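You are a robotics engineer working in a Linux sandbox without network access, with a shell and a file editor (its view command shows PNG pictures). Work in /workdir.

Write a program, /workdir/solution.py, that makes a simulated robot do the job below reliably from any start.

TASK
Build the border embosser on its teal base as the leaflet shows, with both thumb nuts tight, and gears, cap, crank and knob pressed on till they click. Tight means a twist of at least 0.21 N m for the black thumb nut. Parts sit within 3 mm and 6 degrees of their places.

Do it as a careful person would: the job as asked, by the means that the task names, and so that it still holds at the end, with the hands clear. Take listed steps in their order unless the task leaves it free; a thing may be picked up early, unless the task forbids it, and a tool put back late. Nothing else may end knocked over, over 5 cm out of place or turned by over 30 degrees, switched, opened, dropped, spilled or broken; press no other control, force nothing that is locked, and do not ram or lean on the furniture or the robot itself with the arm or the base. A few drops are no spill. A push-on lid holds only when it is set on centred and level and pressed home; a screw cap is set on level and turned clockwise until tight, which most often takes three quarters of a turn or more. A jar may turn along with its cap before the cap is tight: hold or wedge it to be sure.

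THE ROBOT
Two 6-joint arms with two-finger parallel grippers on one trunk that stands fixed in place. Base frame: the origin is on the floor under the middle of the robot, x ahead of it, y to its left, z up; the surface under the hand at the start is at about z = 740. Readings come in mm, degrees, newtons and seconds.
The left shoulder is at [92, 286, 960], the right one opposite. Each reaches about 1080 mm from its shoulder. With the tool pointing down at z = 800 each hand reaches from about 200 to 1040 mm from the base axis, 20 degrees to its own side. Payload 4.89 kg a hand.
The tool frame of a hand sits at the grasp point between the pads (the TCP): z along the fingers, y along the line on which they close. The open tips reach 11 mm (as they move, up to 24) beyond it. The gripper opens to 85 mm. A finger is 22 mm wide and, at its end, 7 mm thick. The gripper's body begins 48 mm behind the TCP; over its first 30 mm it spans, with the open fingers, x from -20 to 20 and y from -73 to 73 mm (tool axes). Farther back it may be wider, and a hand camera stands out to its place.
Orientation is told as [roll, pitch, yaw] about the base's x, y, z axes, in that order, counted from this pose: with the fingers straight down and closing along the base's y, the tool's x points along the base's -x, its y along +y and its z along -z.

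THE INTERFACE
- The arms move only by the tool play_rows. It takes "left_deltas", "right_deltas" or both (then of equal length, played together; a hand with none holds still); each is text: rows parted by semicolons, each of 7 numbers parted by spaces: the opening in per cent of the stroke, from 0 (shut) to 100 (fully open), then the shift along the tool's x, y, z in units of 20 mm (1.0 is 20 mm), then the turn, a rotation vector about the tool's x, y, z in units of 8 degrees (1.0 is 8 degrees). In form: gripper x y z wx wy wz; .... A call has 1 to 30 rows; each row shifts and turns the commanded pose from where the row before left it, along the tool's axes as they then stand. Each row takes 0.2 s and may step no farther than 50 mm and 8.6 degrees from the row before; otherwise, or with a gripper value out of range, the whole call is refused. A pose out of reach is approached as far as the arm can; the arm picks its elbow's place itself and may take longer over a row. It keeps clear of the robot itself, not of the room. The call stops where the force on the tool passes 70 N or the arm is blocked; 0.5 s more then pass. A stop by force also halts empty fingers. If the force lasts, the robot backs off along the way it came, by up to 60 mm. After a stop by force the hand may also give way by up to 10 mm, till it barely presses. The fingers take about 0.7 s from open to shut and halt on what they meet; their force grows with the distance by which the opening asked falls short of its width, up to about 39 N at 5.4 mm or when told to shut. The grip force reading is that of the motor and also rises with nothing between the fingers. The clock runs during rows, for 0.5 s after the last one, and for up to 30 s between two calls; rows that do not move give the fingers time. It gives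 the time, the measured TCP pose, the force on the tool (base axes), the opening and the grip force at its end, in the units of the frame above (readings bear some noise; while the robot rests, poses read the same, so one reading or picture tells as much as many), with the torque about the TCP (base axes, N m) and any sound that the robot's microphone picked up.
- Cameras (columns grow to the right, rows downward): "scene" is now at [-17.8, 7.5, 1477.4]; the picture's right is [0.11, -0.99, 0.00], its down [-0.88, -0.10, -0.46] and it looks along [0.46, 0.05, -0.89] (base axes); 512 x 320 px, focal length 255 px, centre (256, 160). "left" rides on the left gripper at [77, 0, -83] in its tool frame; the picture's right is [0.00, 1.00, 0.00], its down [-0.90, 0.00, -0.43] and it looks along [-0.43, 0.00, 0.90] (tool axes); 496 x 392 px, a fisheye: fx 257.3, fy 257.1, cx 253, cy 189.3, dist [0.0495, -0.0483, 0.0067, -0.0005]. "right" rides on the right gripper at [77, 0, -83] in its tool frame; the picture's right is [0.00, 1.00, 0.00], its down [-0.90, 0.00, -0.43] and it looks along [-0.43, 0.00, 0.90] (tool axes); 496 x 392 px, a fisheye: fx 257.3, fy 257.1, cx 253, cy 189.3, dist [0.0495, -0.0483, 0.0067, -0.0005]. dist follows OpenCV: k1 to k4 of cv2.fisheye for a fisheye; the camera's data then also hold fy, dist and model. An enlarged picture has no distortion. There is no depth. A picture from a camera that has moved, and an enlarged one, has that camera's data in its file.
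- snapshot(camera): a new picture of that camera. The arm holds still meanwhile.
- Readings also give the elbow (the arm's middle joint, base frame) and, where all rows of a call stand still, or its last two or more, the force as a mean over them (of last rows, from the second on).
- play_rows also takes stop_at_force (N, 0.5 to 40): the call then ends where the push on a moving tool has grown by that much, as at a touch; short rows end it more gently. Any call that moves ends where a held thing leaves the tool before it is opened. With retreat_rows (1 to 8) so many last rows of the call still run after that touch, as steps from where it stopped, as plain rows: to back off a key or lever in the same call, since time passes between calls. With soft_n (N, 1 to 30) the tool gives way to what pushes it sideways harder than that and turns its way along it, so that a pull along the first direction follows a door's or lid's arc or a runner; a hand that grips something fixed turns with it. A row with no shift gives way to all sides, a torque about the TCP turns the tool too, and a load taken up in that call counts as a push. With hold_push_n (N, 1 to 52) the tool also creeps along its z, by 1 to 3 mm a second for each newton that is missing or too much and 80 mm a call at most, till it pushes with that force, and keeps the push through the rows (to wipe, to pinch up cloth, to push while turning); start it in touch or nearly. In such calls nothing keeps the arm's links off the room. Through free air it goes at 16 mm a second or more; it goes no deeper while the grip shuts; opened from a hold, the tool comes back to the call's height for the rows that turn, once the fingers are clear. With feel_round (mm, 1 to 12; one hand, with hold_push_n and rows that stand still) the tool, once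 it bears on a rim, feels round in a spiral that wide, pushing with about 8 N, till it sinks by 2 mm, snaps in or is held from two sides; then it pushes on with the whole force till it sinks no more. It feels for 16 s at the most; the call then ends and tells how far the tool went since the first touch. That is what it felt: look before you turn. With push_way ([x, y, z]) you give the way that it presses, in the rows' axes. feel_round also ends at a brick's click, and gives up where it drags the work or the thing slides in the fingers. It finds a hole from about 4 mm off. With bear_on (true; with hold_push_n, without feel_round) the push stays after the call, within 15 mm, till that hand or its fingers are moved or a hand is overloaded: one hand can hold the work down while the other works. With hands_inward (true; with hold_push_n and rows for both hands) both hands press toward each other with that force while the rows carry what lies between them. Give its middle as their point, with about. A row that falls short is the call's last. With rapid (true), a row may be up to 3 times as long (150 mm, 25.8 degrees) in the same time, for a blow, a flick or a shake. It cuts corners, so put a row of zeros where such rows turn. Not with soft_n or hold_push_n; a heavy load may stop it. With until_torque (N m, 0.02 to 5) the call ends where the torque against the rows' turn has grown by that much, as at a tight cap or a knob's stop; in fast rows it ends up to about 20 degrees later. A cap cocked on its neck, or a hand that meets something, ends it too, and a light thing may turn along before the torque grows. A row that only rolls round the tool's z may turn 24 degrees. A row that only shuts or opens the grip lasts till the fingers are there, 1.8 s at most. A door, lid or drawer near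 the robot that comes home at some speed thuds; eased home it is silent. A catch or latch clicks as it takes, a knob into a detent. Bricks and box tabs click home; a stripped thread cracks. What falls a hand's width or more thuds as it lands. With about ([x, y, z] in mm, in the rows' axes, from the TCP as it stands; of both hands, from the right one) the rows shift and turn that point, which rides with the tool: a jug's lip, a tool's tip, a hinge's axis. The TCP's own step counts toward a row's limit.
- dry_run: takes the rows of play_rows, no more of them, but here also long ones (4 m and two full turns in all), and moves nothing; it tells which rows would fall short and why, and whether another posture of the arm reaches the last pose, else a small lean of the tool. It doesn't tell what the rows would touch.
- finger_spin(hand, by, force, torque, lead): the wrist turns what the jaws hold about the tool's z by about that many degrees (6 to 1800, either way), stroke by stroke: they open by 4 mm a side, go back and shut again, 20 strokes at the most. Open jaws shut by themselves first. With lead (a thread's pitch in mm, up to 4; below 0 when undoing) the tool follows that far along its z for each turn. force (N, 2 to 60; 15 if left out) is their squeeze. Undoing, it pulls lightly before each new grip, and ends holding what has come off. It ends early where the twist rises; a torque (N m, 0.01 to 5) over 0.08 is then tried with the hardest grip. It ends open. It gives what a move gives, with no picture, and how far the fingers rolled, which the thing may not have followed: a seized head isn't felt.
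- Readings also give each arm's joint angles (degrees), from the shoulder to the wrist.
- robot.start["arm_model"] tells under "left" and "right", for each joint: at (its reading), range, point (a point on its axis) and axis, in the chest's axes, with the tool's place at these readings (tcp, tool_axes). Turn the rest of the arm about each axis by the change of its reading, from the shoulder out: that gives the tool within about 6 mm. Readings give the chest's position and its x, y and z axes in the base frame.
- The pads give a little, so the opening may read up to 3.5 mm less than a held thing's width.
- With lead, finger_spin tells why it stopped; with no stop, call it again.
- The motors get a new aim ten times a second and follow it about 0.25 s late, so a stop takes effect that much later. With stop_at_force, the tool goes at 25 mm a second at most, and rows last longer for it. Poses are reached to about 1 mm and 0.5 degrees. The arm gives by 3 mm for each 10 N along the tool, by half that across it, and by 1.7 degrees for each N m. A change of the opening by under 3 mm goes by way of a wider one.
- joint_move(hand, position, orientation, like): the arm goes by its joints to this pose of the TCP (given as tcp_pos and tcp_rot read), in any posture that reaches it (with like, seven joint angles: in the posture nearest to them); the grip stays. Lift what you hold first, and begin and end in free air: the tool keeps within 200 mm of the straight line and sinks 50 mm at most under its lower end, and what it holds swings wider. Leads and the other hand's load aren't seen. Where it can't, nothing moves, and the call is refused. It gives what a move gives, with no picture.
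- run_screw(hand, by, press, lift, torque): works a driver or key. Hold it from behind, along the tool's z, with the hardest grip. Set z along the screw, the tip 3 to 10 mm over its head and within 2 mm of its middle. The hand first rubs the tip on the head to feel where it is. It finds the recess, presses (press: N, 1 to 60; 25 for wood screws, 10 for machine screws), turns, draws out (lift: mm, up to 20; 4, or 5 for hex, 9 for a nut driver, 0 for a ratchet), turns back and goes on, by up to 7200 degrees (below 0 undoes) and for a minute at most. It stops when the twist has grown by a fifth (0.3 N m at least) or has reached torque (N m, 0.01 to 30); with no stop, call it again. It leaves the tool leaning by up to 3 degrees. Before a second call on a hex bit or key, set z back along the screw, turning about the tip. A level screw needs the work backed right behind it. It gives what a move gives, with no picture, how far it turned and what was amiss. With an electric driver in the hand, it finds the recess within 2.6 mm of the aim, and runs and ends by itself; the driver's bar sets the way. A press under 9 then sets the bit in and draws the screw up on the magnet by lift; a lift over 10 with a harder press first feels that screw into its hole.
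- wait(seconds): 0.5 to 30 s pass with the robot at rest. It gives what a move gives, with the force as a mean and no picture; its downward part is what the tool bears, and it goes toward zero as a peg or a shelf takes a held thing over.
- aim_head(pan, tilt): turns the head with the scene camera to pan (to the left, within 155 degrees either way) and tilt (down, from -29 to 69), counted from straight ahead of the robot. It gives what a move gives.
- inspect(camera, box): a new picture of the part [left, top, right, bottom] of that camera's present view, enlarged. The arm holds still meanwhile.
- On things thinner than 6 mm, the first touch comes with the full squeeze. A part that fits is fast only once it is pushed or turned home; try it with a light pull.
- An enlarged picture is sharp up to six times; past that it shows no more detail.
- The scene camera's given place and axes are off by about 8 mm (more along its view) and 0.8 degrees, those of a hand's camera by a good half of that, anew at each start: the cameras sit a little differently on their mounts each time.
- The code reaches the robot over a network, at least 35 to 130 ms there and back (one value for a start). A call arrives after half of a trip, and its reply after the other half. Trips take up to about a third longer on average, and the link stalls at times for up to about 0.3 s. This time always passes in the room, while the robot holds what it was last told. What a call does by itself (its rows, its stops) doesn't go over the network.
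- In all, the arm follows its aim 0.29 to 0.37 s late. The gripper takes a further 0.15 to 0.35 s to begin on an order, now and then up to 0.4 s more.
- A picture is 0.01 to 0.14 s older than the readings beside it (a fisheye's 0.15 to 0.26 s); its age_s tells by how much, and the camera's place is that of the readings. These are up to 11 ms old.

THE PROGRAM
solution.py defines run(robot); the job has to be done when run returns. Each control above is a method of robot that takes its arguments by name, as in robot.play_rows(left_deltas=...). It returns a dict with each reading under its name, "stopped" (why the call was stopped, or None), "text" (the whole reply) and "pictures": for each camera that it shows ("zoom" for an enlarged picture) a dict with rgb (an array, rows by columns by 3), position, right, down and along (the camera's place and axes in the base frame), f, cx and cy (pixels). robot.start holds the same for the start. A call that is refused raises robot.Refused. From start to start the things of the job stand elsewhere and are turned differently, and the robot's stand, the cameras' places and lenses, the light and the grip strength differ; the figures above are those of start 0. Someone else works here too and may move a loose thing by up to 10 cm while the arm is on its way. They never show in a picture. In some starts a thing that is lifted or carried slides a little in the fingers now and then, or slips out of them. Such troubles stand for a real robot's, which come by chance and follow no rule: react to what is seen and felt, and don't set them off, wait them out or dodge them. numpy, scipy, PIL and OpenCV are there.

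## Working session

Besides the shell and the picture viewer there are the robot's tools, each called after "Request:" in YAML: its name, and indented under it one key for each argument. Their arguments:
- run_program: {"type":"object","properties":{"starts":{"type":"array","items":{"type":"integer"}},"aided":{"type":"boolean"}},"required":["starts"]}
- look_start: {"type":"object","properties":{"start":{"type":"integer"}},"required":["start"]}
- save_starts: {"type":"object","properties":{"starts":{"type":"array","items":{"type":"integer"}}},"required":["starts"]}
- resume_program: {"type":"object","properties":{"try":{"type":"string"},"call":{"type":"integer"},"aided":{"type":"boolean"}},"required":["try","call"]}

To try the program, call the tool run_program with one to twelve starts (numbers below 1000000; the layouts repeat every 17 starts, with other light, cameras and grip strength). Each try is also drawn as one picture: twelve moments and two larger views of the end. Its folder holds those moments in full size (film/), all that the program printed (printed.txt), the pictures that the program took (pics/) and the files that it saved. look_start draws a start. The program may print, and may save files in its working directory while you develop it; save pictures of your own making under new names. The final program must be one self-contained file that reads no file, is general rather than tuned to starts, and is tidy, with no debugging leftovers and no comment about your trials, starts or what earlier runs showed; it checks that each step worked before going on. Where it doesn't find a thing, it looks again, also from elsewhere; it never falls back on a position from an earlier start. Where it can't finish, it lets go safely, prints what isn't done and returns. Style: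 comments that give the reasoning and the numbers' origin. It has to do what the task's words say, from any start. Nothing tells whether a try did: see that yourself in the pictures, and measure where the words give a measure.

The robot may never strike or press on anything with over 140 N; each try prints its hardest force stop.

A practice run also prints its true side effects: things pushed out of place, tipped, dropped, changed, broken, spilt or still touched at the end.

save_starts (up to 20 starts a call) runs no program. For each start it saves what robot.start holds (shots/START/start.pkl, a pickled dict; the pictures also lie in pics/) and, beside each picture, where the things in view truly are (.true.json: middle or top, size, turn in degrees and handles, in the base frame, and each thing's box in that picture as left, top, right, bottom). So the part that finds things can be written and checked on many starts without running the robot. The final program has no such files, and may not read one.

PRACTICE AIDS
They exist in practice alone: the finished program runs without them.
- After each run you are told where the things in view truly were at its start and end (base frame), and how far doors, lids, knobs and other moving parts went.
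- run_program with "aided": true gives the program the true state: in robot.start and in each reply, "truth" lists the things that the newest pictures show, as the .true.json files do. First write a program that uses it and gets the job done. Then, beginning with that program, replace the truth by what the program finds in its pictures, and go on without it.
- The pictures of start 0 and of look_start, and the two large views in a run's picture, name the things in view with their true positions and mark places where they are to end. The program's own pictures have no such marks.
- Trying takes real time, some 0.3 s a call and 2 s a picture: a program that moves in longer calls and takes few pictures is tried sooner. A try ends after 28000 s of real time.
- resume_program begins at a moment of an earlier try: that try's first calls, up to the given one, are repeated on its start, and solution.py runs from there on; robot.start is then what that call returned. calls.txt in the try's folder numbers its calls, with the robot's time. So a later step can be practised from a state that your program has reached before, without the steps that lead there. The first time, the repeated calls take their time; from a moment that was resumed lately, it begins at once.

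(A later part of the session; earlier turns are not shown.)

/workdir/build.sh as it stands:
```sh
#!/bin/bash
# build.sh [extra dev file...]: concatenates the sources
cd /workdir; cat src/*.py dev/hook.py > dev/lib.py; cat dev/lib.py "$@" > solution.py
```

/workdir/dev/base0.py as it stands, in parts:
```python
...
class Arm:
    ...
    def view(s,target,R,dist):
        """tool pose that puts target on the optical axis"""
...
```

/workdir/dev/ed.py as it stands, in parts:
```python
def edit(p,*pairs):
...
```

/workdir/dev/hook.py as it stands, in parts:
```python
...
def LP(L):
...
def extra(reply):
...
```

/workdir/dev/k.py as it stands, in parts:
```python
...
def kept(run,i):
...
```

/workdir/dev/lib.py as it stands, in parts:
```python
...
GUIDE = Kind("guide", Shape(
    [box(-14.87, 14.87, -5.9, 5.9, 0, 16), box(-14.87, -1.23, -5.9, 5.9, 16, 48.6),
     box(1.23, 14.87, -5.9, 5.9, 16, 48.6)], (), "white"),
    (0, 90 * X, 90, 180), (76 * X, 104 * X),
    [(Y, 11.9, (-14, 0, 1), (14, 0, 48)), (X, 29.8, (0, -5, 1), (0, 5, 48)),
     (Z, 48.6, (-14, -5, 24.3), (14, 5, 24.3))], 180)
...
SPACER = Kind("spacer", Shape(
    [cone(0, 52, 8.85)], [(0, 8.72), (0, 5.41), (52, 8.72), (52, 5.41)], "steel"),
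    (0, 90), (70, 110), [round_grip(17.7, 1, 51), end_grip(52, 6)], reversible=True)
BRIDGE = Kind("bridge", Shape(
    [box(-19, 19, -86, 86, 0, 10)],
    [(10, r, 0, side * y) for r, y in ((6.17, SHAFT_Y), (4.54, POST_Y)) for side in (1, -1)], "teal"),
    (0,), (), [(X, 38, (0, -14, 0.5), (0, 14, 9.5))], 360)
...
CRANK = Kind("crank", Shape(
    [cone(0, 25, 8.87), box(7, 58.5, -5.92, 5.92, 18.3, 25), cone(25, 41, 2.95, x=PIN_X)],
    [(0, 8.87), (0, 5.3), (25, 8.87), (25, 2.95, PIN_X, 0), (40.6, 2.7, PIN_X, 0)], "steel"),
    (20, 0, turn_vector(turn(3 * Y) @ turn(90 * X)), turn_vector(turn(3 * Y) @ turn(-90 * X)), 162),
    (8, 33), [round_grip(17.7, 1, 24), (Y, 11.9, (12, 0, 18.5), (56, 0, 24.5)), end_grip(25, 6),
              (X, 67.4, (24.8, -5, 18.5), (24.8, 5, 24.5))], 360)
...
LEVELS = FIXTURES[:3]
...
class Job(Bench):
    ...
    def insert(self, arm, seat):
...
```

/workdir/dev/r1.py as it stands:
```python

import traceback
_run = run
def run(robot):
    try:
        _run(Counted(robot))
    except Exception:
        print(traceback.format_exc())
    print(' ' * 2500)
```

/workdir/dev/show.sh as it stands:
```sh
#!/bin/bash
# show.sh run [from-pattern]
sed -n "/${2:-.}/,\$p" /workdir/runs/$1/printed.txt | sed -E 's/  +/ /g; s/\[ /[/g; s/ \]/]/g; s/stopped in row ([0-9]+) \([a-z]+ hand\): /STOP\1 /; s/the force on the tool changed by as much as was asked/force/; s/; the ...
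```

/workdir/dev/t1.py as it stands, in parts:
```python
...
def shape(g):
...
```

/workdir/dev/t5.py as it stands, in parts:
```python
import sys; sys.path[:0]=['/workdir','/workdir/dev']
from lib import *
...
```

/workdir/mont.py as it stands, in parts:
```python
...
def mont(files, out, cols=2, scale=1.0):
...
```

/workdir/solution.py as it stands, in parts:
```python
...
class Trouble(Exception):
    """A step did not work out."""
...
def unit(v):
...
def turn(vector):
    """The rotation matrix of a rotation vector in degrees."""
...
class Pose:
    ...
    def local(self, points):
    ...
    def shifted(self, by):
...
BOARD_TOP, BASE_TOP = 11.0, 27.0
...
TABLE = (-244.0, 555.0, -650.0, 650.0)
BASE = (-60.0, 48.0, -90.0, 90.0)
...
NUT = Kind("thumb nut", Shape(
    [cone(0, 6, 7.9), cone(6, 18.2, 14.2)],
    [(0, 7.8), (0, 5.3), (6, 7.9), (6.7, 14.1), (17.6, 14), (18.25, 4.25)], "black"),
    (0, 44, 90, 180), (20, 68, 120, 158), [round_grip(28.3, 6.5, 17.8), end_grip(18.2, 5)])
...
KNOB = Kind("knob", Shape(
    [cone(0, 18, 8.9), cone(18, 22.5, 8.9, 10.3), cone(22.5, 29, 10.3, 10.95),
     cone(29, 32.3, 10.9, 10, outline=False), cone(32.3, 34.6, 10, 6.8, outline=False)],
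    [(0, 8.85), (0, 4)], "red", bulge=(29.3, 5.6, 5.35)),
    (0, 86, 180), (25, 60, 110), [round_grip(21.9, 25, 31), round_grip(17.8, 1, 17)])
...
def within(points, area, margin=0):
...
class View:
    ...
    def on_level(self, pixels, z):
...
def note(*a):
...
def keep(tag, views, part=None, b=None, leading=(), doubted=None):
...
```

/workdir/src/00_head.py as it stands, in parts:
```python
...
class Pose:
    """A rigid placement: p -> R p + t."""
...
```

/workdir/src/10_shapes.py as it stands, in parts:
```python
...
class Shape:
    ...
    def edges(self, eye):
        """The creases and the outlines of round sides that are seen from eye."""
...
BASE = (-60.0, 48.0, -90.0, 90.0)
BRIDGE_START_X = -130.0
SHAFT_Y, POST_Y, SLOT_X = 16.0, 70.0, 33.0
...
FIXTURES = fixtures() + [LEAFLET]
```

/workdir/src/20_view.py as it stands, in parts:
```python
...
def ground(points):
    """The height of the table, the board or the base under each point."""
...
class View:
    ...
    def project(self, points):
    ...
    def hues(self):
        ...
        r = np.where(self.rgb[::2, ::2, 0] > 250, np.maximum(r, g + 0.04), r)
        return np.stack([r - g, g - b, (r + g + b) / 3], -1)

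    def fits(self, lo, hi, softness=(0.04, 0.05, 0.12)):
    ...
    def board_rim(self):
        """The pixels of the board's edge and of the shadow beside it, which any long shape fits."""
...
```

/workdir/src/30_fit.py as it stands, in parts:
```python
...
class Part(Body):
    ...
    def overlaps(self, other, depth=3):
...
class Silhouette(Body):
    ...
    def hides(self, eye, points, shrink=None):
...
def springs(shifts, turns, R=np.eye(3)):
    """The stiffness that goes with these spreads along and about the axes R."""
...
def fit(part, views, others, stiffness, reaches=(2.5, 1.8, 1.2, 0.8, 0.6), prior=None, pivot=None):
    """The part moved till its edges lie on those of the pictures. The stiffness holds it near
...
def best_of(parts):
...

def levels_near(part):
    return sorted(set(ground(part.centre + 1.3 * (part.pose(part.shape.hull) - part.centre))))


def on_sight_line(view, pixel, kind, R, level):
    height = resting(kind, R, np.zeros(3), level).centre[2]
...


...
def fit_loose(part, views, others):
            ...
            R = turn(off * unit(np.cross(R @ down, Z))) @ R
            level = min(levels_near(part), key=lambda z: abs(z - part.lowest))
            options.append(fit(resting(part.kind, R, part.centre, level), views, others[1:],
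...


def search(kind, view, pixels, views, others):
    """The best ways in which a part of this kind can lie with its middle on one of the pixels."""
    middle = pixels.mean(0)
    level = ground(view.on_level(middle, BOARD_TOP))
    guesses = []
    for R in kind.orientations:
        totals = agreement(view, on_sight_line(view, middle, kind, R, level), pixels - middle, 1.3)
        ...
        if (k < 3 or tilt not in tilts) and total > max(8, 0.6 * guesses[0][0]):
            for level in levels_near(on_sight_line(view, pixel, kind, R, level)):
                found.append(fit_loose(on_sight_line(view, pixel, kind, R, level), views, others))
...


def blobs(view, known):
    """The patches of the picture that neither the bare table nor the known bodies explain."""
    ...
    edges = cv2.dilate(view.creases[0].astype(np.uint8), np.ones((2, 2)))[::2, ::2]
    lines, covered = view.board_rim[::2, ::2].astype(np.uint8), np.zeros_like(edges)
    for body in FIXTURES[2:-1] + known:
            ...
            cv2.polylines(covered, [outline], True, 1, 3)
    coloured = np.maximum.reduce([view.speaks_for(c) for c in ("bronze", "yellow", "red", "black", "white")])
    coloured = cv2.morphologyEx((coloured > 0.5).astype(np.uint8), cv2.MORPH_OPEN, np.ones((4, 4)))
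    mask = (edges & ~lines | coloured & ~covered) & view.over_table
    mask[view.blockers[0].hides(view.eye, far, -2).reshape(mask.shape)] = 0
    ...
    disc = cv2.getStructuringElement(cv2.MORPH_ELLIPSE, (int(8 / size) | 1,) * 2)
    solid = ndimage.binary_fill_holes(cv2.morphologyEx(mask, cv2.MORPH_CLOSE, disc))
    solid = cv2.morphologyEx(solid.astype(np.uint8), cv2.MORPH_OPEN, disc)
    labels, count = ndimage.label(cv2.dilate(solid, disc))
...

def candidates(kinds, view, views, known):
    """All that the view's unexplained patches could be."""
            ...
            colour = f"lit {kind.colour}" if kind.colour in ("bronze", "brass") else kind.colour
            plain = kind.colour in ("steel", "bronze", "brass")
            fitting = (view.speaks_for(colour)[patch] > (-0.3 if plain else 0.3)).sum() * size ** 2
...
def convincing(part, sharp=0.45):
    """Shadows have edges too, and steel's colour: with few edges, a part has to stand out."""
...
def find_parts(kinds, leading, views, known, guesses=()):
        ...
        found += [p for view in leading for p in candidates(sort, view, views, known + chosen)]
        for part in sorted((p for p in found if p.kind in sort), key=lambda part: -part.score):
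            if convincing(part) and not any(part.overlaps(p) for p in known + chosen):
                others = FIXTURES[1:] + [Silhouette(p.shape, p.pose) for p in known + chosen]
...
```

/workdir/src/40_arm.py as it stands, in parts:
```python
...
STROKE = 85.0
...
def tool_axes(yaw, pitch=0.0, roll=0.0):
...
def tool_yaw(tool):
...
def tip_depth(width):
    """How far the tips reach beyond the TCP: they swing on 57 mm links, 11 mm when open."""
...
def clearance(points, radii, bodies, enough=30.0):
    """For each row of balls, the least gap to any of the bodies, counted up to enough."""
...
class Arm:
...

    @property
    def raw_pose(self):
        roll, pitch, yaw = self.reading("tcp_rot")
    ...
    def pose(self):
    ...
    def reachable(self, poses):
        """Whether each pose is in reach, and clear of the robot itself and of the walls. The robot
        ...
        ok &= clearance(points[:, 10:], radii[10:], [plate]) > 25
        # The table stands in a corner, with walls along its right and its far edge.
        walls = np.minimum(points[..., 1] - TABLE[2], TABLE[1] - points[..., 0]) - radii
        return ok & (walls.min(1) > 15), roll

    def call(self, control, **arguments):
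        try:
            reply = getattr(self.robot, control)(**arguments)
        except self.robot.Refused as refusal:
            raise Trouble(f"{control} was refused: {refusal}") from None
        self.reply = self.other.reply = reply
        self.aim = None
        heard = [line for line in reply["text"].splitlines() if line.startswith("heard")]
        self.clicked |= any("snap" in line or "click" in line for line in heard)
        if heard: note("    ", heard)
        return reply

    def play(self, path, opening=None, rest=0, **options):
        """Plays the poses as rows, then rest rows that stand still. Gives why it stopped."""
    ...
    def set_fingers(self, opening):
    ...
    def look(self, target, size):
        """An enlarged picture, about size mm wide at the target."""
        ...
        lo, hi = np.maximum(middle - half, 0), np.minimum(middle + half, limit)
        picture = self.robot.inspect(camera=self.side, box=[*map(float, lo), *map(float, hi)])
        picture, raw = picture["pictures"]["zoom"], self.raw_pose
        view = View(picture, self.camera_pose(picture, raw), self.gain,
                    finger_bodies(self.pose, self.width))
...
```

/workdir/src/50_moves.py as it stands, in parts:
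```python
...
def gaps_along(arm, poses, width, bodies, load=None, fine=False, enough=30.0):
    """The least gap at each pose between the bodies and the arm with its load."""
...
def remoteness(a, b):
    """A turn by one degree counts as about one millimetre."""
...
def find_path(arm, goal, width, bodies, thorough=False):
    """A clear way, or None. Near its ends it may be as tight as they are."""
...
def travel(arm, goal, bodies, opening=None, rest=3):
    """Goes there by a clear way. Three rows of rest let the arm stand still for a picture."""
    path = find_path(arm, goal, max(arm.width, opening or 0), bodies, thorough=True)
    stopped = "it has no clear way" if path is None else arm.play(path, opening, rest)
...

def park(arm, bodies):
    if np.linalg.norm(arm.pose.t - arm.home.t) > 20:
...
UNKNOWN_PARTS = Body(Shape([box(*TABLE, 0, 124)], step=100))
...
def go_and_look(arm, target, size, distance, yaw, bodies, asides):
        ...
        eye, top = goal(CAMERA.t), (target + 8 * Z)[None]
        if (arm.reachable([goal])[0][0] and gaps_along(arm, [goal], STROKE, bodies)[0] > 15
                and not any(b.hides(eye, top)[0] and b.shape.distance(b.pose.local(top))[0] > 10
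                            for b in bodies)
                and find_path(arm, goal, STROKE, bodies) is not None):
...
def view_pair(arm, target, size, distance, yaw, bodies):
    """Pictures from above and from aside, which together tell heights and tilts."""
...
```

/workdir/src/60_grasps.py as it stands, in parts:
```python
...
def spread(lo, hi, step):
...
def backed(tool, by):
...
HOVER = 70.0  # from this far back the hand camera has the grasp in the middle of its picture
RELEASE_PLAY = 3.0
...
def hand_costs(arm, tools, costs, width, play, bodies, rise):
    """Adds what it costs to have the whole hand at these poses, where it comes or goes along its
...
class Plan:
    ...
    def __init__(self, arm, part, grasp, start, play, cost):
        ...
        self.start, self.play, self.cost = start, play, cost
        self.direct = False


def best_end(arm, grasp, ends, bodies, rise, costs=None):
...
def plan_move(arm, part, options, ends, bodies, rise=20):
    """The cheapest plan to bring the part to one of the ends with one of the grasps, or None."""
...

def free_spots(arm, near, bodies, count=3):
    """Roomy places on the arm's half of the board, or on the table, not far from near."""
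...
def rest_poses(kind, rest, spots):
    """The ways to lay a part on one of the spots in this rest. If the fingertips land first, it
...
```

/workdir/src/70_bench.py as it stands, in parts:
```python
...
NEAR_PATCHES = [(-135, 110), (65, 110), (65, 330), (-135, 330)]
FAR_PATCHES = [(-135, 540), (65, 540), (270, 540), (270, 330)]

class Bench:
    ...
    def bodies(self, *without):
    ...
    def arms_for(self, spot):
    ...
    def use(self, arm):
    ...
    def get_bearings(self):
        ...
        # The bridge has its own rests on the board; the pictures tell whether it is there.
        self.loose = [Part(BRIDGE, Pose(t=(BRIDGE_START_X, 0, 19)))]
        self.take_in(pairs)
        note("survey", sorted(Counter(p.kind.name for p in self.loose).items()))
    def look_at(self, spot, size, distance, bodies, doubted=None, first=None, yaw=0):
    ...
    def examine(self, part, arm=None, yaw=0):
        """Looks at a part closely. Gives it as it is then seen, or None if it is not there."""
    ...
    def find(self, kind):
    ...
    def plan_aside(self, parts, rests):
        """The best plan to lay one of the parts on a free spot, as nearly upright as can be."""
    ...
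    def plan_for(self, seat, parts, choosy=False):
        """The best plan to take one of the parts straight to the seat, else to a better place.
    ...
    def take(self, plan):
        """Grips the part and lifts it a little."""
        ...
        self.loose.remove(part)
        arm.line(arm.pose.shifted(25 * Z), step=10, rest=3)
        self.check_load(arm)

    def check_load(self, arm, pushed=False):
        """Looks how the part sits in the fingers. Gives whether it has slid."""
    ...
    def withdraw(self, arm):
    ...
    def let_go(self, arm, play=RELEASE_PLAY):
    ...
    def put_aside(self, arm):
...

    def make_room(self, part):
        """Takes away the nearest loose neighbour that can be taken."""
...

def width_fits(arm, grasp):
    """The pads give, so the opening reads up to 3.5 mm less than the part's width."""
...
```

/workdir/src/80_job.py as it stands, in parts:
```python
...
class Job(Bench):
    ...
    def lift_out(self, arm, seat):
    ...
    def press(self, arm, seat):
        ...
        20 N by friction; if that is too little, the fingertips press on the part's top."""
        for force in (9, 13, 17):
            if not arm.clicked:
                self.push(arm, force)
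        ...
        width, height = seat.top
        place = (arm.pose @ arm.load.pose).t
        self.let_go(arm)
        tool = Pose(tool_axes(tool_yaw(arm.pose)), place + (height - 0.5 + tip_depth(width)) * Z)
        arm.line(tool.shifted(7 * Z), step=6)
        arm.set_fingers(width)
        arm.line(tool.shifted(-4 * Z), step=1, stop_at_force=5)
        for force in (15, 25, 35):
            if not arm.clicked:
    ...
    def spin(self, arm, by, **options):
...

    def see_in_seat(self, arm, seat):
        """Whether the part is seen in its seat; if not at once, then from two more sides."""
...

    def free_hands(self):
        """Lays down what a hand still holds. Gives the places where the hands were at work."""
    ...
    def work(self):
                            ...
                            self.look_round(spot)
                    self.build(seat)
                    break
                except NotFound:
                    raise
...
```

View /workdir/tmp/s.png

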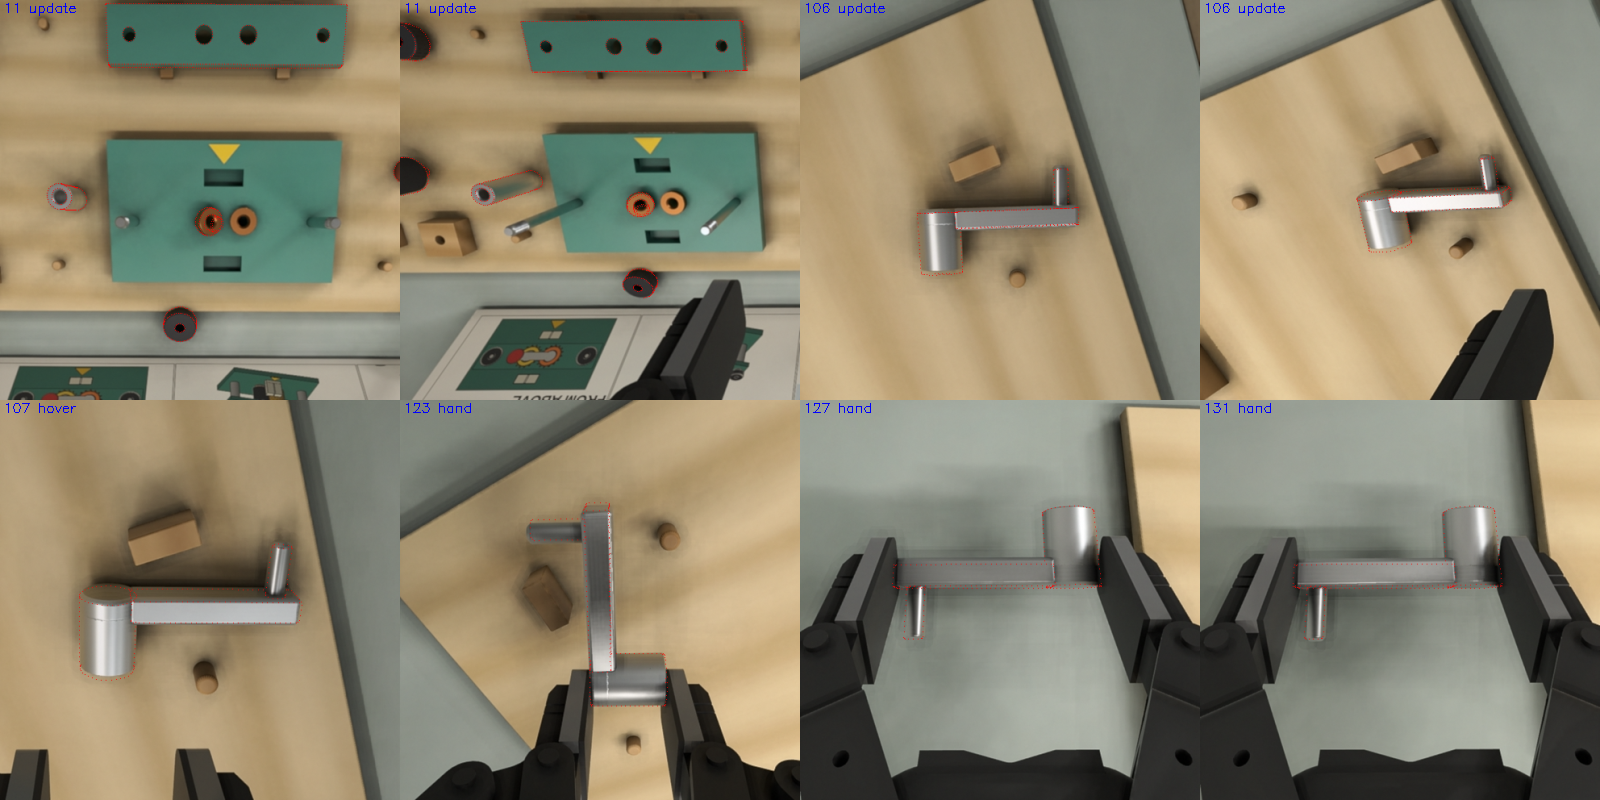

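```bash
cd /workdir && for d in runs/01[0-9]_*; do n=$(grep -c "=== step" $d/printed.txt); [ $n -gt 2 ] && { echo "## $d steps $n"; dev/show.sh $(basename $d) . 150 | awk '/=== step/{s=$6" "$7" "$8} /SLID|thud|left the tool|fingers missed|no longer/{print "   [" s "] " $0}' | head -8; }; done
```

```text
## runs/011_start18 steps 12
## runs/014_start18 steps 19
## runs/014_start21 steps 13
## runs/014_start30 steps 19
## runs/015_start35 steps 19
## runs/015_start38 steps 19
## runs/015_start45 steps 16
   [near guide after]  378 k25 in hand SLID [-1.62 -0.17 4.25] -0.11 0.87 0.94 30.1
## runs/018_start51 steps 5
## runs/018_start58 steps 19
   [right bush in] right bush in the base: the right hand did not get there: STOP7 the held thing left the tool (rebased)
   [orange gear after]  1959 k106 in hand SLID [0.02 0.07 2.67] -0.15 0.89 0.64 17.3
## runs/018_start61 steps 19
   [brass roller after]  385 k29 in hand SLID [0.22 -0.02 -2.38] 0.49 0.9 0.36 7.5
   [orange gear after] orange gear: the fingers missed the orange gear
## runs/018_start62 steps 19
   [yellow gear after]  2377 k142 in hand SLID [2.18 -0.11 1.92] 5.66 0.89 0.88 17.2
   [cap after call]  2528 k160 in hand SLID [-1.37 0.06 2.13] 0.09 0.85 0.99 15.1
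## runs/018_start63 steps 19
   [right bush in] right bush in the bridge: the fingers missed the bush
## runs/019_start53 steps 19
   [right bush in]  358 k11 in hand SLID [-3.28 -0.27 -0.26] -39.51 0.82 0.74 20.9
   [left thumb nut] left thumb nut: the fingers missed the thumb nut
## runs/019_start57 steps 19
   [near guide after]  425 k21 in hand SLID [0.12 0.38 2.25] 0.48 0.81 0.88 12.0
## runs/019_start59 steps 19
## runs/019_start65 steps 17
   [near guide after]  427 k22 in hand SLID [-0.01 0.17 3.2] 0.44 0.9 0.98 29.8
   [right bush in]  821 k67 in hand SLID [-1.76 0.11 3.38] -1.11 0.87 0.81 11.5
   [right bush in]  834 k68 in hand SLID [-0.45 -0.01 -1.29] -6.4 0.87 0.8 11.5
   [crank after call] crank: the fingers missed the crank
## runs/019_start67 steps 19
   [left bush in] left bush in the base: the fingers missed the bush
   [brass roller after]  568 k32 in hand SLID [0.2 0.33 -2.53] 0.5 0.9 0.55 7.6
   [left bush in] left bush in the bridge: the fingers missed the bush
   [crank after call]  1865 k126 in hand SLID [-1.58 0.17 5.99] 13.15 0.72 0.99 66.9
## runs/019_start68 steps 19
   [left bush in] left bush in the base: the fingers missed the bush
## runs/019_start73 steps 4
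```

```bash
cd /workdir && export OMP_NUM_THREADS=1 && cp -r src tmp/src_019 && cat dev/t32.py && cat > tmp/e1.py <<'EOF'
import sys; sys.path.insert(0,'/workdir/dev')
from ed import edit
edit('10_shapes.py',
('''BRIDGE_START_X = -130.0''','''SHELF_X, SHELF_Z = 275.0, 630.0  # the front and the underside of the shelf on the far wall
BRIDGE_START_X = -130.0'''))
edit('20_view.py',
('''        return np.stack([r - g, g - b, (r + g + b) / 3], -1)
''','''        glaring = self.rgb[::2, ::2].min(-1) > 250
        return np.stack([r - g, g - b, (r + g + b) / 3 + 0.25 * glaring], -1)
'''))
edit('30_fit.py',
(('''    lines, covered = view.board_rim''','''    coloured = np.maximum'''),
'''    rim, (lines, covered) = view.board_rim[::2, ::2], np.zeros((2, *edges.shape), np.uint8)
    for body in FIXTURES[2:-1] + known:
        corners = view.project(body.pose(body.shape.hull)) / 2
        outline = cv2.convexHull(corners.clip(-999, 999).astype(np.int32))
        cv2.polylines(lines, [outline], True, 1, 5)
        # A part may have fallen on the base or the bridge, and no part looks like their teal.
        if body not in LEVELS and body.shape is not BRIDGE.shape:
            cv2.fillConvexPoly(lines, outline, 1)
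            if isinstance(body, Part):
                cv2.fillConvexPoly(covered, outline, 1)
                cv2.polylines(covered, [outline], True, 1, 3)
'''),
('''(edges & ~lines | coloured & ~covered) & view.over_table''','''(edges & ~lines & ~rim | coloured & ~covered) & view.over_table'''),
('''    solid = ndimage.binary_fill_holes(cv2.morphologyEx(mask, cv2.MORPH_CLOSE, disc))
''','''    # The board's rim may be what closes a part's outline.
    closed = cv2.morphologyEx(mask, cv2.MORPH_CLOSE, disc) > 0
    solid = ndimage.binary_fill_holes(closed | rim) & (closed | ~rim)
'''),
('''            plain = kind.colour in ("steel", "bronze", "brass")''','''            plain = kind.colour in ("steel", "white", "bronze", "brass")'''),
(('''def levels_near(part):''','''def on_sight_line'''),
'''def levels_near(part, others):
    """The heights of what may bear the part: the table, the board, the base or the bridge."""
    around = part.centre + 1.3 * (part.pose(part.shape.hull) - part.centre)
    tops = [b.pose.t[2] + b.shape.height for b in others if b.shape is BRIDGE.shape
            and (abs(part.centre - b.centre) < b.shape.half[0] + 12)[:2].all()]
    return sorted(set(ground(around))) + tops


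'''),
('''min(levels_near(part), key''','''min(levels_near(part, others), key'''),
('''levels_near(on_sight_line(view, pixel, kind, R, level)):''','''levels_near(on_sight_line(view, pixel, kind, R, level), others):'''),
)
EOF
python tmp/e1.py && ./build.sh dev/r1.py && (python dev/t15.py 17 18 19 20 22 23 24 > tmp/a.txt & python dev/t15.py 25 26 28 29 31 32 33 > tmp/b.txt; wait; cat tmp/a.txt tmp/b.txt | cut -c1-330)
```

```text
"""surveys of real runs: counts"""
from k import *
cv2.setNumThreads(1)
need=Counter(s.kind for s in SEATS)
for run in sys.argv[1:]:
    run=os.path.basename(run.rstrip('/')); tag,vs,p=kept(run,1); lead=[vs[i] for i in kept.extra['leading']]; t0=time.process_time()
    known=[Part(BRIDGE,Pose(None,(-130,0,19)))]
    ch=find_parts(KINDS,lead,vs,known)+known; have=Counter(p.kind for p in ch)
    f=lambda p:f"{p.kind.name} t{p.pose.tilt:.0f} s{p.score:.0f} {p.sharp:.2f} {p.coloured:.2f} {p.distinct:.2f} {p.centre.round()}"
    print(run,f'{time.process_time()-t0:.0f}s','missing',[k.name for k in need-have],'extra',[f(p) for p in ch if have[p.kind]>need[p.kind]],'weak',[f(p) for p in ch if 0<p.sharp<.6],flush=True)
17 17 48s ['crank t5 s183 0.68 1.00 0.80'] EXTRA ['cap t0 s51 0.83 0.99 0.86 [-219.  101.    6.]'] ['bush e1.9 tilt 0/10 s109 0.84 0.94']
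18 17 43s ['crank t10 s114 0.69 1.00 0.74'] EXTRA [] []
19 17 42s ['crank t20 s161 0.70 1.00 0.50'] EXTRA [] ['bush e1.6 tilt 6/0 s128 0.92 0.93', 'bush e0.9 tilt 7/0 s121 0.88 0.93']
20 17 53s ['crank t5 s177 0.68 1.00 0.73'] EXTRA [] ['bush e1.4 tilt 8/0 s115 0.83 0.97']
22 17 45s ['crank t90 s174 0.66 0.99 0.73'] EXTRA [] []
23 17 55s ['crank t32 s166 0.66 1.00 0.53'] EXTRA [] []
24 17 54s ['crank t20 s119 0.56 1.00 0.74'] EXTRA [] []
25 17 44s ['crank t0 s189 0.57 1.00 0.89'] EXTRA [] []
26 17 44s ['crank t20 s87 0.58 0.99 0.54'] EXTRA [] []
28 17 45s ['crank t20 s134 0.60 0.99 0.75'] EXTRA [] []
29 17 46s ['crank t20 s129 0.59 1.00 0.71'] EXTRA [] []
31 17 52s ['crank t0 s112 0.60 0.99 0.80'] EXTRA [] []
32 17 55s ['crank t20 s176 0.70 0.99 0.89'] EXTRA ['bush t0 s118 0.84 0.90 0.86 [-214.  -49.    8.]'] []
33 17 53s ['crank t90 s221 0.69 1.00 0.88'] EXTRA [] []
```

```bash
cd /workdir && export OMP_NUM_THREADS=1 && grep -n "glaring\|SHELF" src/*.py && (cd dev; python t32.py ../runs/019_start{73,53,54,57} > ../tmp/a.txt & python t32.py ../runs/019_start{59,65,67,68} > ../tmp/b.txt; wait; cat ../tmp/a.txt ../tmp/b.txt | cut -c1-300)
```

```text
src/10_shapes.py:148:SHELF_X, SHELF_Z = 275.0, 630.0  # the front and the underside of the shelf on the far wall
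src/20_view.py:89:        glaring = self.rgb[::2, ::2].min(-1) > 250
src/20_view.py:90:        return np.stack([r - g, g - b, (r + g + b) / 3 + 0.25 * glaring], -1)
019_start73 44s missing [] extra [] weak []
019_start53 44s missing [] extra [] weak []
019_start54 44s missing [] extra [] weak []
019_start57 50s missing [] extra [] weak []
019_start59 43s missing [] extra [] weak ['crank t0 s166 0.59 1.00 0.82 [  51. -208.   31.]']
019_start65 49s missing [] extra [] weak []
019_start67 42s missing [] extra [] weak []
019_start68 44s missing ['spacer'] extra ['crank t5 s148 0.63 1.00 0.78 [ -58. -340.   18.]', 'crank t92 s55 0.48 0.97 0.34 [-158.  -59.   37.]'] weak ['crank t92 s55 0.48 0.97 0.34 [-158.  -59.   37.]']
```

```bash
cd /workdir && export OMP_NUM_THREADS=1 && grep survey runs/019_start68/printed.txt | cut -c1-300; cd dev && cat > t42.py <<'EOF'
from k import *
tag,vs,_=kept('019_start68',1); old=LP(kept.extra['loose'])
print([(p.centre,p.pose.tilt,p.score,p.sharp) for p in old if p.kind is SPACER])
known=[Part(BRIDGE,Pose(None,(-130,0,19)))]+[p for p in old if p.kind not in (SPACER,CRANK,GUIDE,BRIDGE)]
ims=[]
for i in (0,8):
    v=vs[i]; im=v.rgb[...,::-1].copy()
    for patch in blobs(v,known):
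        m=cv2.resize(patch.astype(np.uint8),im.shape[1::-1],interpolation=0); cv2.drawContours(im,cv2.findContours(m,cv2.RETR_LIST,cv2.CHAIN_APPROX_NONE)[0],-1,(255,0,0))
    ims.append(cv2.resize(im,(600,600)))
    for p in sorted(candidates([SPACER,CRANK],v,vs,known),key=lambda p:-p.score)[:5]: print(i,p.kind.name,p.centre,round(p.pose.tilt),round(p.score),p.sharp,p.coloured,p.distinct)
mont(ims,'/workdir/tmp/s.png',2,1)
EOF
python t42.py
```

```text
  267 k1 survey [('black roller', 1), ('brass roller', 1), ('bridge', 1), ('bush', 4), ('cap', 1), ('crank', 1), ('guide', 2), ('knob', 1), ('orange gear', 1), ('spacer', 2), ('thumb nut', 2), ('yellow gear', 1)]
[(array([ 89.1 , 214.93,  25.92]), np.float64(0.056814185121462045), np.float64(139.44589220781006), np.float64(0.8417859131246963)), (array([-175.65,  -33.06,   36.97]), np.float64(0.10688825523740071), np.float64(64.33794193632717), np.float64(0.7374271629175003))]
0 crank [-158.03   -2.99   36.63] 92 46 0.5176565327200061 0.9267015706806283 0.3089005235602094
0 crank [-154.93   53.01   27.27] 13 31 0.4735277727704802 0.9538461538461539 0.11538461538461539
0 crank [-154.74    7.79   27.31] 8 31 0.47606144971092285 0.9896907216494846 0.29381443298969073
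0 crank [-154.7    53.27   33.51] 5 30 0.4545586692451329 0.9398496240601504 0.13533834586466165
0 crank [-155.09   51.96   23.49] 19 29 0.46497830336616275 0.953125 0.1015625
8 crank [-157.86  -59.32   37.08] 92 82 0.49960127753587785 0.9696969696969697 0.3333333333333333
8 spacer [ -27.69 -148.26   37.  ] 0 77 0.3709787255048307 0.9965635738831615 0.8178694158075601
8 crank [-158.64  -55.71   18.64] 90 70 0.44758950020373395 0.9920634920634921 0.2857142857142857
8 spacer [-175.65  -33.06   36.97] 0 69 0.7374271629175003 0.9926470588235294 0.6911764705882353
8 spacer [ -27.14 -166.28   19.82] 90 68 0.313813888003625 0.997867803837953 0.5501066098081023
```

View /workdir/tmp/s.png

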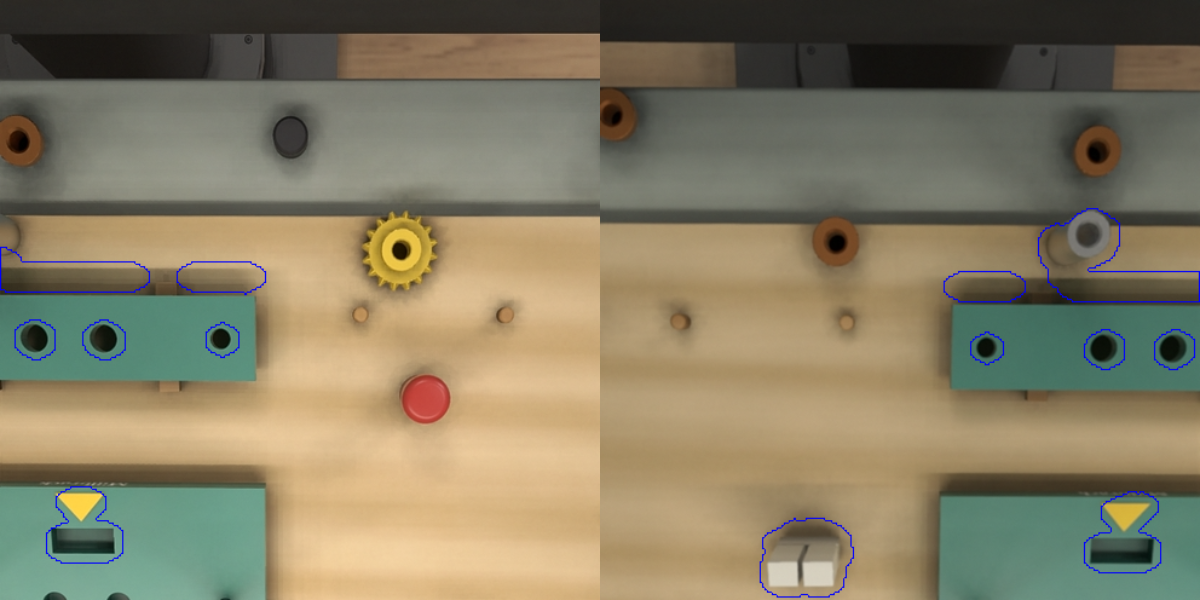

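```bash
cd /workdir && export OMP_NUM_THREADS=1 && cat > tmp/e2.py <<'EOF'
import sys; sys.path.insert(0,'/workdir/dev')
from ed import edit
edit('30_fit.py',
('''    tops = [b.pose.t[2] + b.shape.height for b in others if b.shape is BRIDGE.shape
            and (abs(part.centre - b.centre) < b.shape.half[0] + 12)[:2].all()]
    return sorted(set(ground(around))) + tops
''','''    return sorted(set(ground(around))) + [
        other.pose.t[2] + other.shape.height for other in others if other.shape is BRIDGE.shape
        and (abs(other.pose.local(part.centre)) < other.shape.half[0])[:2].all()]
'''),
('''        for part in sorted((p for p in found if p.kind in sort), key=lambda part: -part.score):
''','''        for part in sorted((p for p in found if p.kind in sort), key=lambda p: -p.score * p.sharp):
'''),
('''    middle = pixels.mean(0)
    level = ground(view.on_level(middle, BOARD_TOP))
    guesses = []
''','''    middle, guesses = pixels.mean(0), []
    level = ground(view.on_level(middle, BOARD_TOP))
    for other in others:
        if other.shape is BRIDGE.shape:
            top = other.pose.t[2] + other.shape.height
            if other.hides(view.eye, view.on_level(middle, top - 3)[None])[0]:
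                level = top
'''),
)
edit('40_arm.py',
('''        # The table stands in a corner, with walls along its right and its far edge.
        walls = np.minimum(points[..., 1] - TABLE[2], TABLE[1] - points[..., 0]) - radii
        return ok & (walls.min(1) > 15), roll
''','''        # The table stands in a corner, with walls along its right and its far edge.
        x, y, z = np.moveaxis(points, -1, 0)
        room = np.min([y - TABLE[2], TABLE[1] - x, np.maximum(SHELF_X - x, SHELF_Z - z)], 0)
        return ok & ((room - radii).min(1) > 15), roll

    def listen(self, reply):
        """A part snaps as it goes home, and pops as it comes off. Any reply may tell of it."""
        for line in reply["text"].splitlines():
            if line.startswith("heard"):
                self.clicked = "pop" not in line and (self.clicked or "snap" in line or "click" in line)
                note("    ", line, "pictures" in reply and "zoom" in reply["pictures"])
        return reply
'''),
(('''        self.reply = self.other.reply = reply
''','''        return reply

    def play'''),'''        self.reply = self.other.reply = self.listen(reply)
        self.aim = None
'''),
('''        picture = self.robot.inspect(camera=self.side, box=[*map(float, lo), *map(float, hi)])
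        picture, raw = picture["pictures"]["zoom"], self.raw_pose
''','''        reply = self.robot.inspect(camera=self.side, box=[*map(float, lo), *map(float, hi)])
        picture, raw = self.listen(reply)["pictures"]["zoom"], self.raw_pose
'''),
)
edit('50_moves.py',
(('''    path = find_path(arm, goal, max(arm.width''','''def park'''),
'''    start, path = arm.pose, find_path(arm, goal, max(arm.width, opening or 0), bodies, True)
    stopped = "it has no clear way" if path is None else arm.play(path, opening, rest)
    if stopped or np.linalg.norm(arm.pose.t - goal.t) > 10:
        if path and stopped and ("blocked" in stopped or "force" in stopped):
            # It has met something unknown; the way it came is the only one known to be free.
            reached = np.argmin([remoteness(pose, arm.pose) for pose in path])
            for pose in [start, *path[:reached]][::-1][:3]:
                arm.line(pose)
        if not (stopped and "left the tool" in stopped):
            arm.misses.append(goal)
        raise Trouble(f"the {arm.side} hand did not get there: {stopped or 'it fell short'}")


'''),
('''        if (arm.reachable([goal])[0][0] and gaps_along(arm, [goal], STROKE, bodies)[0] > 15
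''','''        if (arm.reachable([goal])[0][0] and gaps_along(arm, [goal], STROKE, bodies)[0] > 15
                and all(remoteness(goal, miss) > 40 for miss in arm.misses)
'''),
)
edit('60_grasps.py',
('''def free_spots(''','''def plan_push(arm, part, bodies):
    """The cheapest way to push a part toward more room with the shut fingers: its cost, the
    tool's pose behind the part, and the stroke."""
    skin, middle = part.pose(part.shape.skin), part.pose(part.kind.balance)
    steps, starts, strokes, costs = np.arange(0, 61, 5), [], [], []
    for angle in range(0, 360, 15):
        way = turn(angle * Z) @ X
        # The part slides till it meets something.
        gaps = clearance(skin + Z + steps[:, None, None] * way, 0, bodies)
        length = steps[np.cumprod(gaps > min(gaps[0], 0) - 1).sum() - 1]
        end = middle + length * way
        if length < 15 or not within(end, TABLE, min(25, middle[0] - TABLE[0] - 1)):
            continue
        room = clearance(end[None, None], 0, [b for b in bodies if b not in LEVELS], 80)[0]
        along, across = ((skin - middle) @ np.column_stack([way, np.cross(Z, way)])).T
        behind = middle + (along[abs(across) < 14].min() - 18) * way
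        for height, yaw, lean in itertools.product(
                spread(part.lowest + 3, skin[:, 2].max() - 3, 4)[:5], range(0, 360, 90),
                (0 * X, 20 * X, -20 * X, 20 * Y, -20 * Y)):
            R = turn(lean) @ tool_axes(angle + yaw)
            starts.append(Pose(R, (*behind[:2], height) - tip_depth(0) * R[:, 2]))
            strokes.append((length + 5) * way)
            costs.append(3 - room / 30 - length / 120 + 0.02 * abs(lean).sum()
                         + 0.05 * (height - part.lowest) + 2 * within(end, BASE))
    if not starts:
        return np.inf, None, None
    costs = hand_costs(arm, starts, np.array(costs), 0, 0, bodies + [part], 0)
    for share in (0.25, 0.5, 0.75, 1):
        tools = [start.shifted(share * stroke) for start, stroke in zip(starts, strokes)]
        costs[~np.isfinite(hand_costs(arm, tools, costs, 0, 0, bodies, 0))] = np.inf
    return costs.min(), starts[costs.argmin()], strokes[costs.argmin()]


def free_spots('''),
('''        self.direct = False
''','''        self.direct = False
        self.lift = 25.0
'''))
edit('70_bench.py',
('''FAR_PATCHES = [(-135, 540), (65, 540), (270, 540), (270, 330)]''','''FAR_PATCHES = [(-135, 540), (65, 540), (230, 540), (230, 330)]'''),
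('''        self.loose = [Part(BRIDGE, Pose(t=(BRIDGE_START_X, 0, 19)))]
''','''        self.loose = [Part(BRIDGE, Pose(t=(BRIDGE_START_X, 0, 19)))]
'''),
('''        arm.line(arm.pose.shifted(25 * Z), step=10, rest=3)
        self.check_load(arm)
''','''        arm.line(arm.pose.shifted(plan.lift * Z), step=10, rest=3)
        if not width_fits(arm, grasp):
            arm.misses.append(tool)
        self.check_load(arm)
'''),
(('''    def make_room(self, part):''','''def width_fits'''),
'''    def nudge(self, part):
        """Pushes a part out of a corner where the fingers cannot get round it."""
        plans = [(*plan_push(arm, part, self.bodies(part)), arm) for arm in self.arms]
        cost, start, stroke, arm = min(plans, key=lambda plan: plan[0])
        if not np.isfinite(cost):
            raise Trouble(f"the fingers have no room round the {part.kind.name}")
        note("nudge", part.kind.name, part.centre, stroke, start.t, start.tilt, cost)
        self.use(arm)
        arm.set_fingers(0)
        travel(arm, backed(start, HOVER), self.bodies())
        arm.misses.append(start)
        if not arm.line(start, step=5, stop_at_force=4):
            arm.line(start.shifted(stroke), step=4, stop_at_force=8)
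            arm.line(arm.pose.shifted(-4 * unit(stroke)))
        self.withdraw(arm)
        self.look_at(part.centre + stroke / 2, 200, 330, self.bodies() + [UNKNOWN_PARTS], part)

    def remove(self, part):
        """Lays a part that is in the way on a free spot; if it cannot be gripped, nudges it."""
        part = self.examine(part)
        plan = part and self.plan_aside([part], part.kind.rests)
        note("remove", part and part.kind.name, bool(plan))
        if plan:
            self.take(plan)
            self.put_aside(plan.arm)
        elif part:
            self.nudge(part)

    def neighbours(self, body):
        """The loose parts within a hand's breadth, the nearest first. The bridge stays put."""
        gaps = {part: clearance(body.pose(body.shape.skin)[None], 0, [part], 90)[0]
                for part in self.loose if part is not body and part.kind is not BRIDGE}
        return sorted((part for part in gaps if gaps[part] < 90), key=gaps.get)

    def make_room(self, part):
        """Takes away a loose neighbour if that can help, else nudges the part itself."""
        near = self.neighbours(part)
        without = self.bodies(part, *near)
        if any(plan_move(arm, part, grasps(part.kind), rest_poses(
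                part.kind, rest, free_spots(arm, part.centre, without)), without)
               for rest in part.kind.rests for arm in self.arms):
            for other in near:
                if self.plan_aside([other], other.kind.rests):
                    return self.remove(other)
        return self.nudge(part)

    def fetch(self, seat):
        """Takes a part in a grasp that suits the seat, and gives the arm that holds it. A part
        that lies on its side or its head is first stood up, a quarter turn at a time."""
        moved = False
        for _ in range(12):
            # What has fallen on the base would be in the way now or later.
            strays = [part for part in self.loose if within(part.centre, BASE)]
            if any(part.kind is not seat.kind for part in strays):
                self.remove(next(part for part in strays if part.kind is not seat.kind))
                continue
            parts = strays or self.find(seat.kind)
            plan = self.plan_for(seat, parts, not moved)
            if plan:
                part = self.examine(plan.part, plan.arm, tool_yaw(plan.start @ plan.grasp.tool))
            else:
                part = self.examine(parts[0])
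            if not part:
                continue
            plan = self.plan_for(seat, [part], not moved)
            crowd = [p for p in self.neighbours(Part(seat.kind, seat.pose)) if p is not part]
            if not plan:
                self.make_room(part)
            elif moved and crowd and not plan.direct and part.pose.tilt < 3:
                # The part stands free and upright, so it is the seat that lacks room.
                self.remove(crowd[0])
            else:
                note("plan", plan.arm.side, plan.direct, plan.grasp.width, plan.grasp.slant, plan.grasp.tool.t[2] - tip_depth(plan.grasp.width), plan.play, plan.cost)
                self.take(plan)
                if plan.direct:
                    return plan.arm
                self.put_aside(plan.arm)
                moved = True
        raise Trouble(f"no {seat.kind.name} could be taken in a grasp that suits its seat")


'''))
edit('80_job.py',
('''        for force in (9, 13, 17):
''','''        place = (arm.pose @ arm.load.pose).t
        for force in (9, 13, 17):
'''),
('''        place = (arm.pose @ arm.load.pose).t
        self.let_go(arm)
''','''        self.let_go(arm)
'''),
('''        arm.set_fingers(width)
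        arm.line(tool.shifted(-4 * Z), step=1, stop_at_force=5)
''','''        arm.set_fingers(width)
        arm.line(tool.shifted(-5 * Z), step=1, stop_at_force=5)
'''),
(('''    def see_in_seat(self, arm, seat):''','''    def free_hands'''),
'''    def fit_over_seat(self, seat, views, up_to):
        """The part as it best fits the pictures anywhere up to this far above its seat."""
        seen = best_of([fit(Part(seat.kind, seat.pose.shifted(z * Z)), views, self.bodies()[1:],
                            springs((0.5, 0.5, 3), (1.5, 1.5, 5))) for z in spread(0, up_to, 3)])
        note("  in seat", seen.pose.t - seat.pose.t, seen.pose.tilt, seen.sharp, seen.coloured, seen.score)
        keep("seat", views, seen, self)
        return seen

    def see_in_seat(self, arm, seat):
        """Whether the part is seen in its seat; if not at once, then from two more sides."""
        part = Part(seat.kind, seat.pose)
        size = 2 * part.shape.reach + 40
        views = [arm.look(part.centre, size)]
        if seat.holds(self.fit_over_seat(seat, views, 9)):
            return True
        views += view_pair(arm, part.centre, size, 240, tool_yaw(arm.pose), self.bodies() + [part])
        return seat.holds(self.fit_over_seat(seat, views, 9))

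    def retrieve(self, seat):
        """A part that was dropped may have fallen into its seat or onto its rod, where it is
        not looked for as a loose part. Lifts it out, and gives the arm that holds it, if any."""
        arm, top = self.arms_for(seat.pose.t)[0], Part(seat.kind, seat.pose.shifted(seat.entry * Z))
        self.use(arm)
        views = view_pair(arm, top.centre - seat.entry / 2 * Z, 2 * top.shape.reach + seat.entry + 30,
                          260, 0, self.bodies() + [top])
        part = self.fit_over_seat(seat, views, seat.entry)
        if not convincing(part, 0.55):
            return None
        self.loose = [p for p in self.loose if not p.overlaps(part)] + [part]
        plan = self.plan_for(seat, [part])
        note("retrieve", plan and (plan.direct, plan.cost))
        if not (plan and plan.direct):
            return None
        plan.lift = top.pose.t[2] + 22 - part.pose.t[2]
        self.take(plan)
        return plan.arm

    def grip_again(self, arm, seat, tool, load):
        """Grips a part where it was let go."""
        travel(arm, backed(tool, HOVER), self.bodies() + [Part(seat.kind, tool @ load.pose)],
               opening=arm.grasp.width + 2 * RELEASE_PLAY)
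        arm.line(tool, step=3, stop_at_force=4)
        for _ in range(2 if seat.kind is NUT else 0):
            if not width_fits(arm, arm.grasp):
                self.spin(arm, -1400)
        arm.set_fingers(0)
        arm.load = load

    def is_fast(self, arm):
        """Whether the part stands a light pull. A roller has about 1 mm of end play."""
        tool = arm.pose
        fast = arm.line(tool.shifted(5 * Z), step=0.5, stop_at_force=3) and arm.force[2] < -1.5
        note("  pulled", arm.pose.t - tool.t, arm.force, fast)
        if fast:
            arm.line(tool, rest=1)
        return fast

    def build(self, seat, again):
        arm = again and self.retrieve(seat) or self.fetch(seat)
        for _ in range(3):
            self.insert(arm, seat)
            tool, load = arm.pose, arm.load
            # A click, or a nut's twist after its full way down, proves more than a picture.
            tight = seat.kind is NUT and self.tighten(arm)
            if seat.top and self.press(arm, seat) and seat.kind is KNOB and arm.load:
                self.straighten_crank(arm, seat)
            if arm.load:
                self.let_go(arm)
            self.withdraw(arm)
            seen = self.see_in_seat(arm, seat)
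            if arm.clicked if seat.top else tight if seat.kind is NUT else seen:
                return
            self.grip_again(arm, seat, tool, load)
            if seen and seat.top and self.is_fast(arm):
                self.let_go(arm)
                self.withdraw(arm)
                return
            self.lift_out(arm, seat)
            self.check_load(arm, pushed=True)
        raise Trouble(f"the {seat.name} does not stay in")

'''),
('''                    self.build(seat)
                    break
''','''                    self.build(seat, attempt > 0)
                    self.built[seat] = Part(seat.kind, seat.pose)
                    break
'''))
edit('65_seats.py',
('''    @property
    def grasps''','''    def holds(self, part):
        """Whether the part is seen well, and within about two thirds of the task's tolerances."""
        return part.sharp > 0.55 and np.linalg.norm(part.pose.t - self.pose.t) < 2.2 and part.pose.tilt < 4

    @property
    def grasps'''))
EOF
python tmp/e2.py && ./build.sh dev/r1.py && python dev/lint.py solution.py x | head; cat dev/t20.py; (cd dev; python t32.py ../runs/019_start{68,73,53} > ../tmp/a.txt & python t32.py ../runs/018_start{58,61,62} > ../tmp/b.txt; wait; cat ../tmp/a.txt ../tmp/b.txt | cut -c1-300)
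```

```text
unused local step in outline_samples
unused local colour in __init__
unused local x0 in __init__
unused local y0 in __init__
unused local x1 in __init__
unused local y1 in __init__
unused local k in genexpr
unused local picture in given_axes
unused local thin in edge_distance
unused local angle in edge_distance
"""plan all seats offline on the detected parts"""
from geo import *
class R: pass
def job_of(n,D):
    r=R(); r.start=pickle.load(open(f'shots/{n%17}/start.pkl','rb')); b=Job(r)
    for a in b.arms: kR,kt,a.lean,a.mount,a.bias=D[a.side]; a.kit=Pose(kR,kt)
    return b
def rehearse(b,verbose=False):
    out=[]
    for s in SEATS:
        if s in b.built: continue
        for k in range(5):
            c=[p for p in b.loose if p.kind is s.kind]
            if not c: out.append(f'{s.name}:NONE'); break
            t0=time.process_time(); pl=b.plan_for(s,c,k==0); dt=time.process_time()-t0
            if dt>8: out.append(f'({dt:.0f}s)')
            if not pl: out.append(f'{s.name}:STUCK {[(p.centre.round(),round(p.pose.tilt)) for p in c]}'); b.loose.remove(c[0]); break
            b.loose.remove(pl.part)
            d=f'{s.kind.name} {pl.arm.side[0]} t{pl.part.pose.tilt:.0f} w{pl.grasp.width} z{pl.grasp.tool.t[2]-tip_depth(pl.grasp.width):.1f} s{pl.grasp.slant} p{pl.play} c{pl.cost:.1f}'
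            if pl.direct:
                if pl.cost>3.5 or verbose or k: out.append(d)
                break
            spots=free_spots(pl.arm,pl.part.centre,b.bodies())
            end=best_rest(pl.arm,s.kind,pl.grasp,spots,b.bodies())
            if s.kind is CRANK and end.tilt<1: end=resting(CRANK,end.R@turn(20*Y),end(CRANK.shape.centre),ground(end.t)+2).pose
            out.append('ASIDE '+d+f' ->t{end.tilt:.0f}'); b.loose.append(Part(s.kind,end.shifted(-2*Z))); b.loose[-1].sharp=1
        b.built[s]=Part(s.kind,s.pose)
    return out
if __name__=='__main__':
  for n in map(int,sys.argv[1:]):
    D=load(n); b=job_of(n,D); t0=time.process_time()
    b.loose=[Part(KINDS[i],Pose(R_,t)) for i,R_,t in pickle.load(open(f'data/{n}_parts.pkl','rb'))]+[Part(BRIDGE,Pose(None,(-130,0,19)))]
    out=rehearse(b,len(sys.argv)==2)
    print(n,f'{time.process_time()-t0:.0f}s',' | '.join(out),flush=True)
019_start68 43s missing [] extra [] weak []
019_start73 41s missing [] extra [] weak []
019_start53 41s missing [] extra [] weak []
018_start58 41s missing [] extra [] weak []
018_start61 37s missing [] extra [] weak ['crank t28 s112 0.58 0.99 0.46 [ 104. -308.   19.]']
018_start62 41s missing [] extra [] weak []
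```

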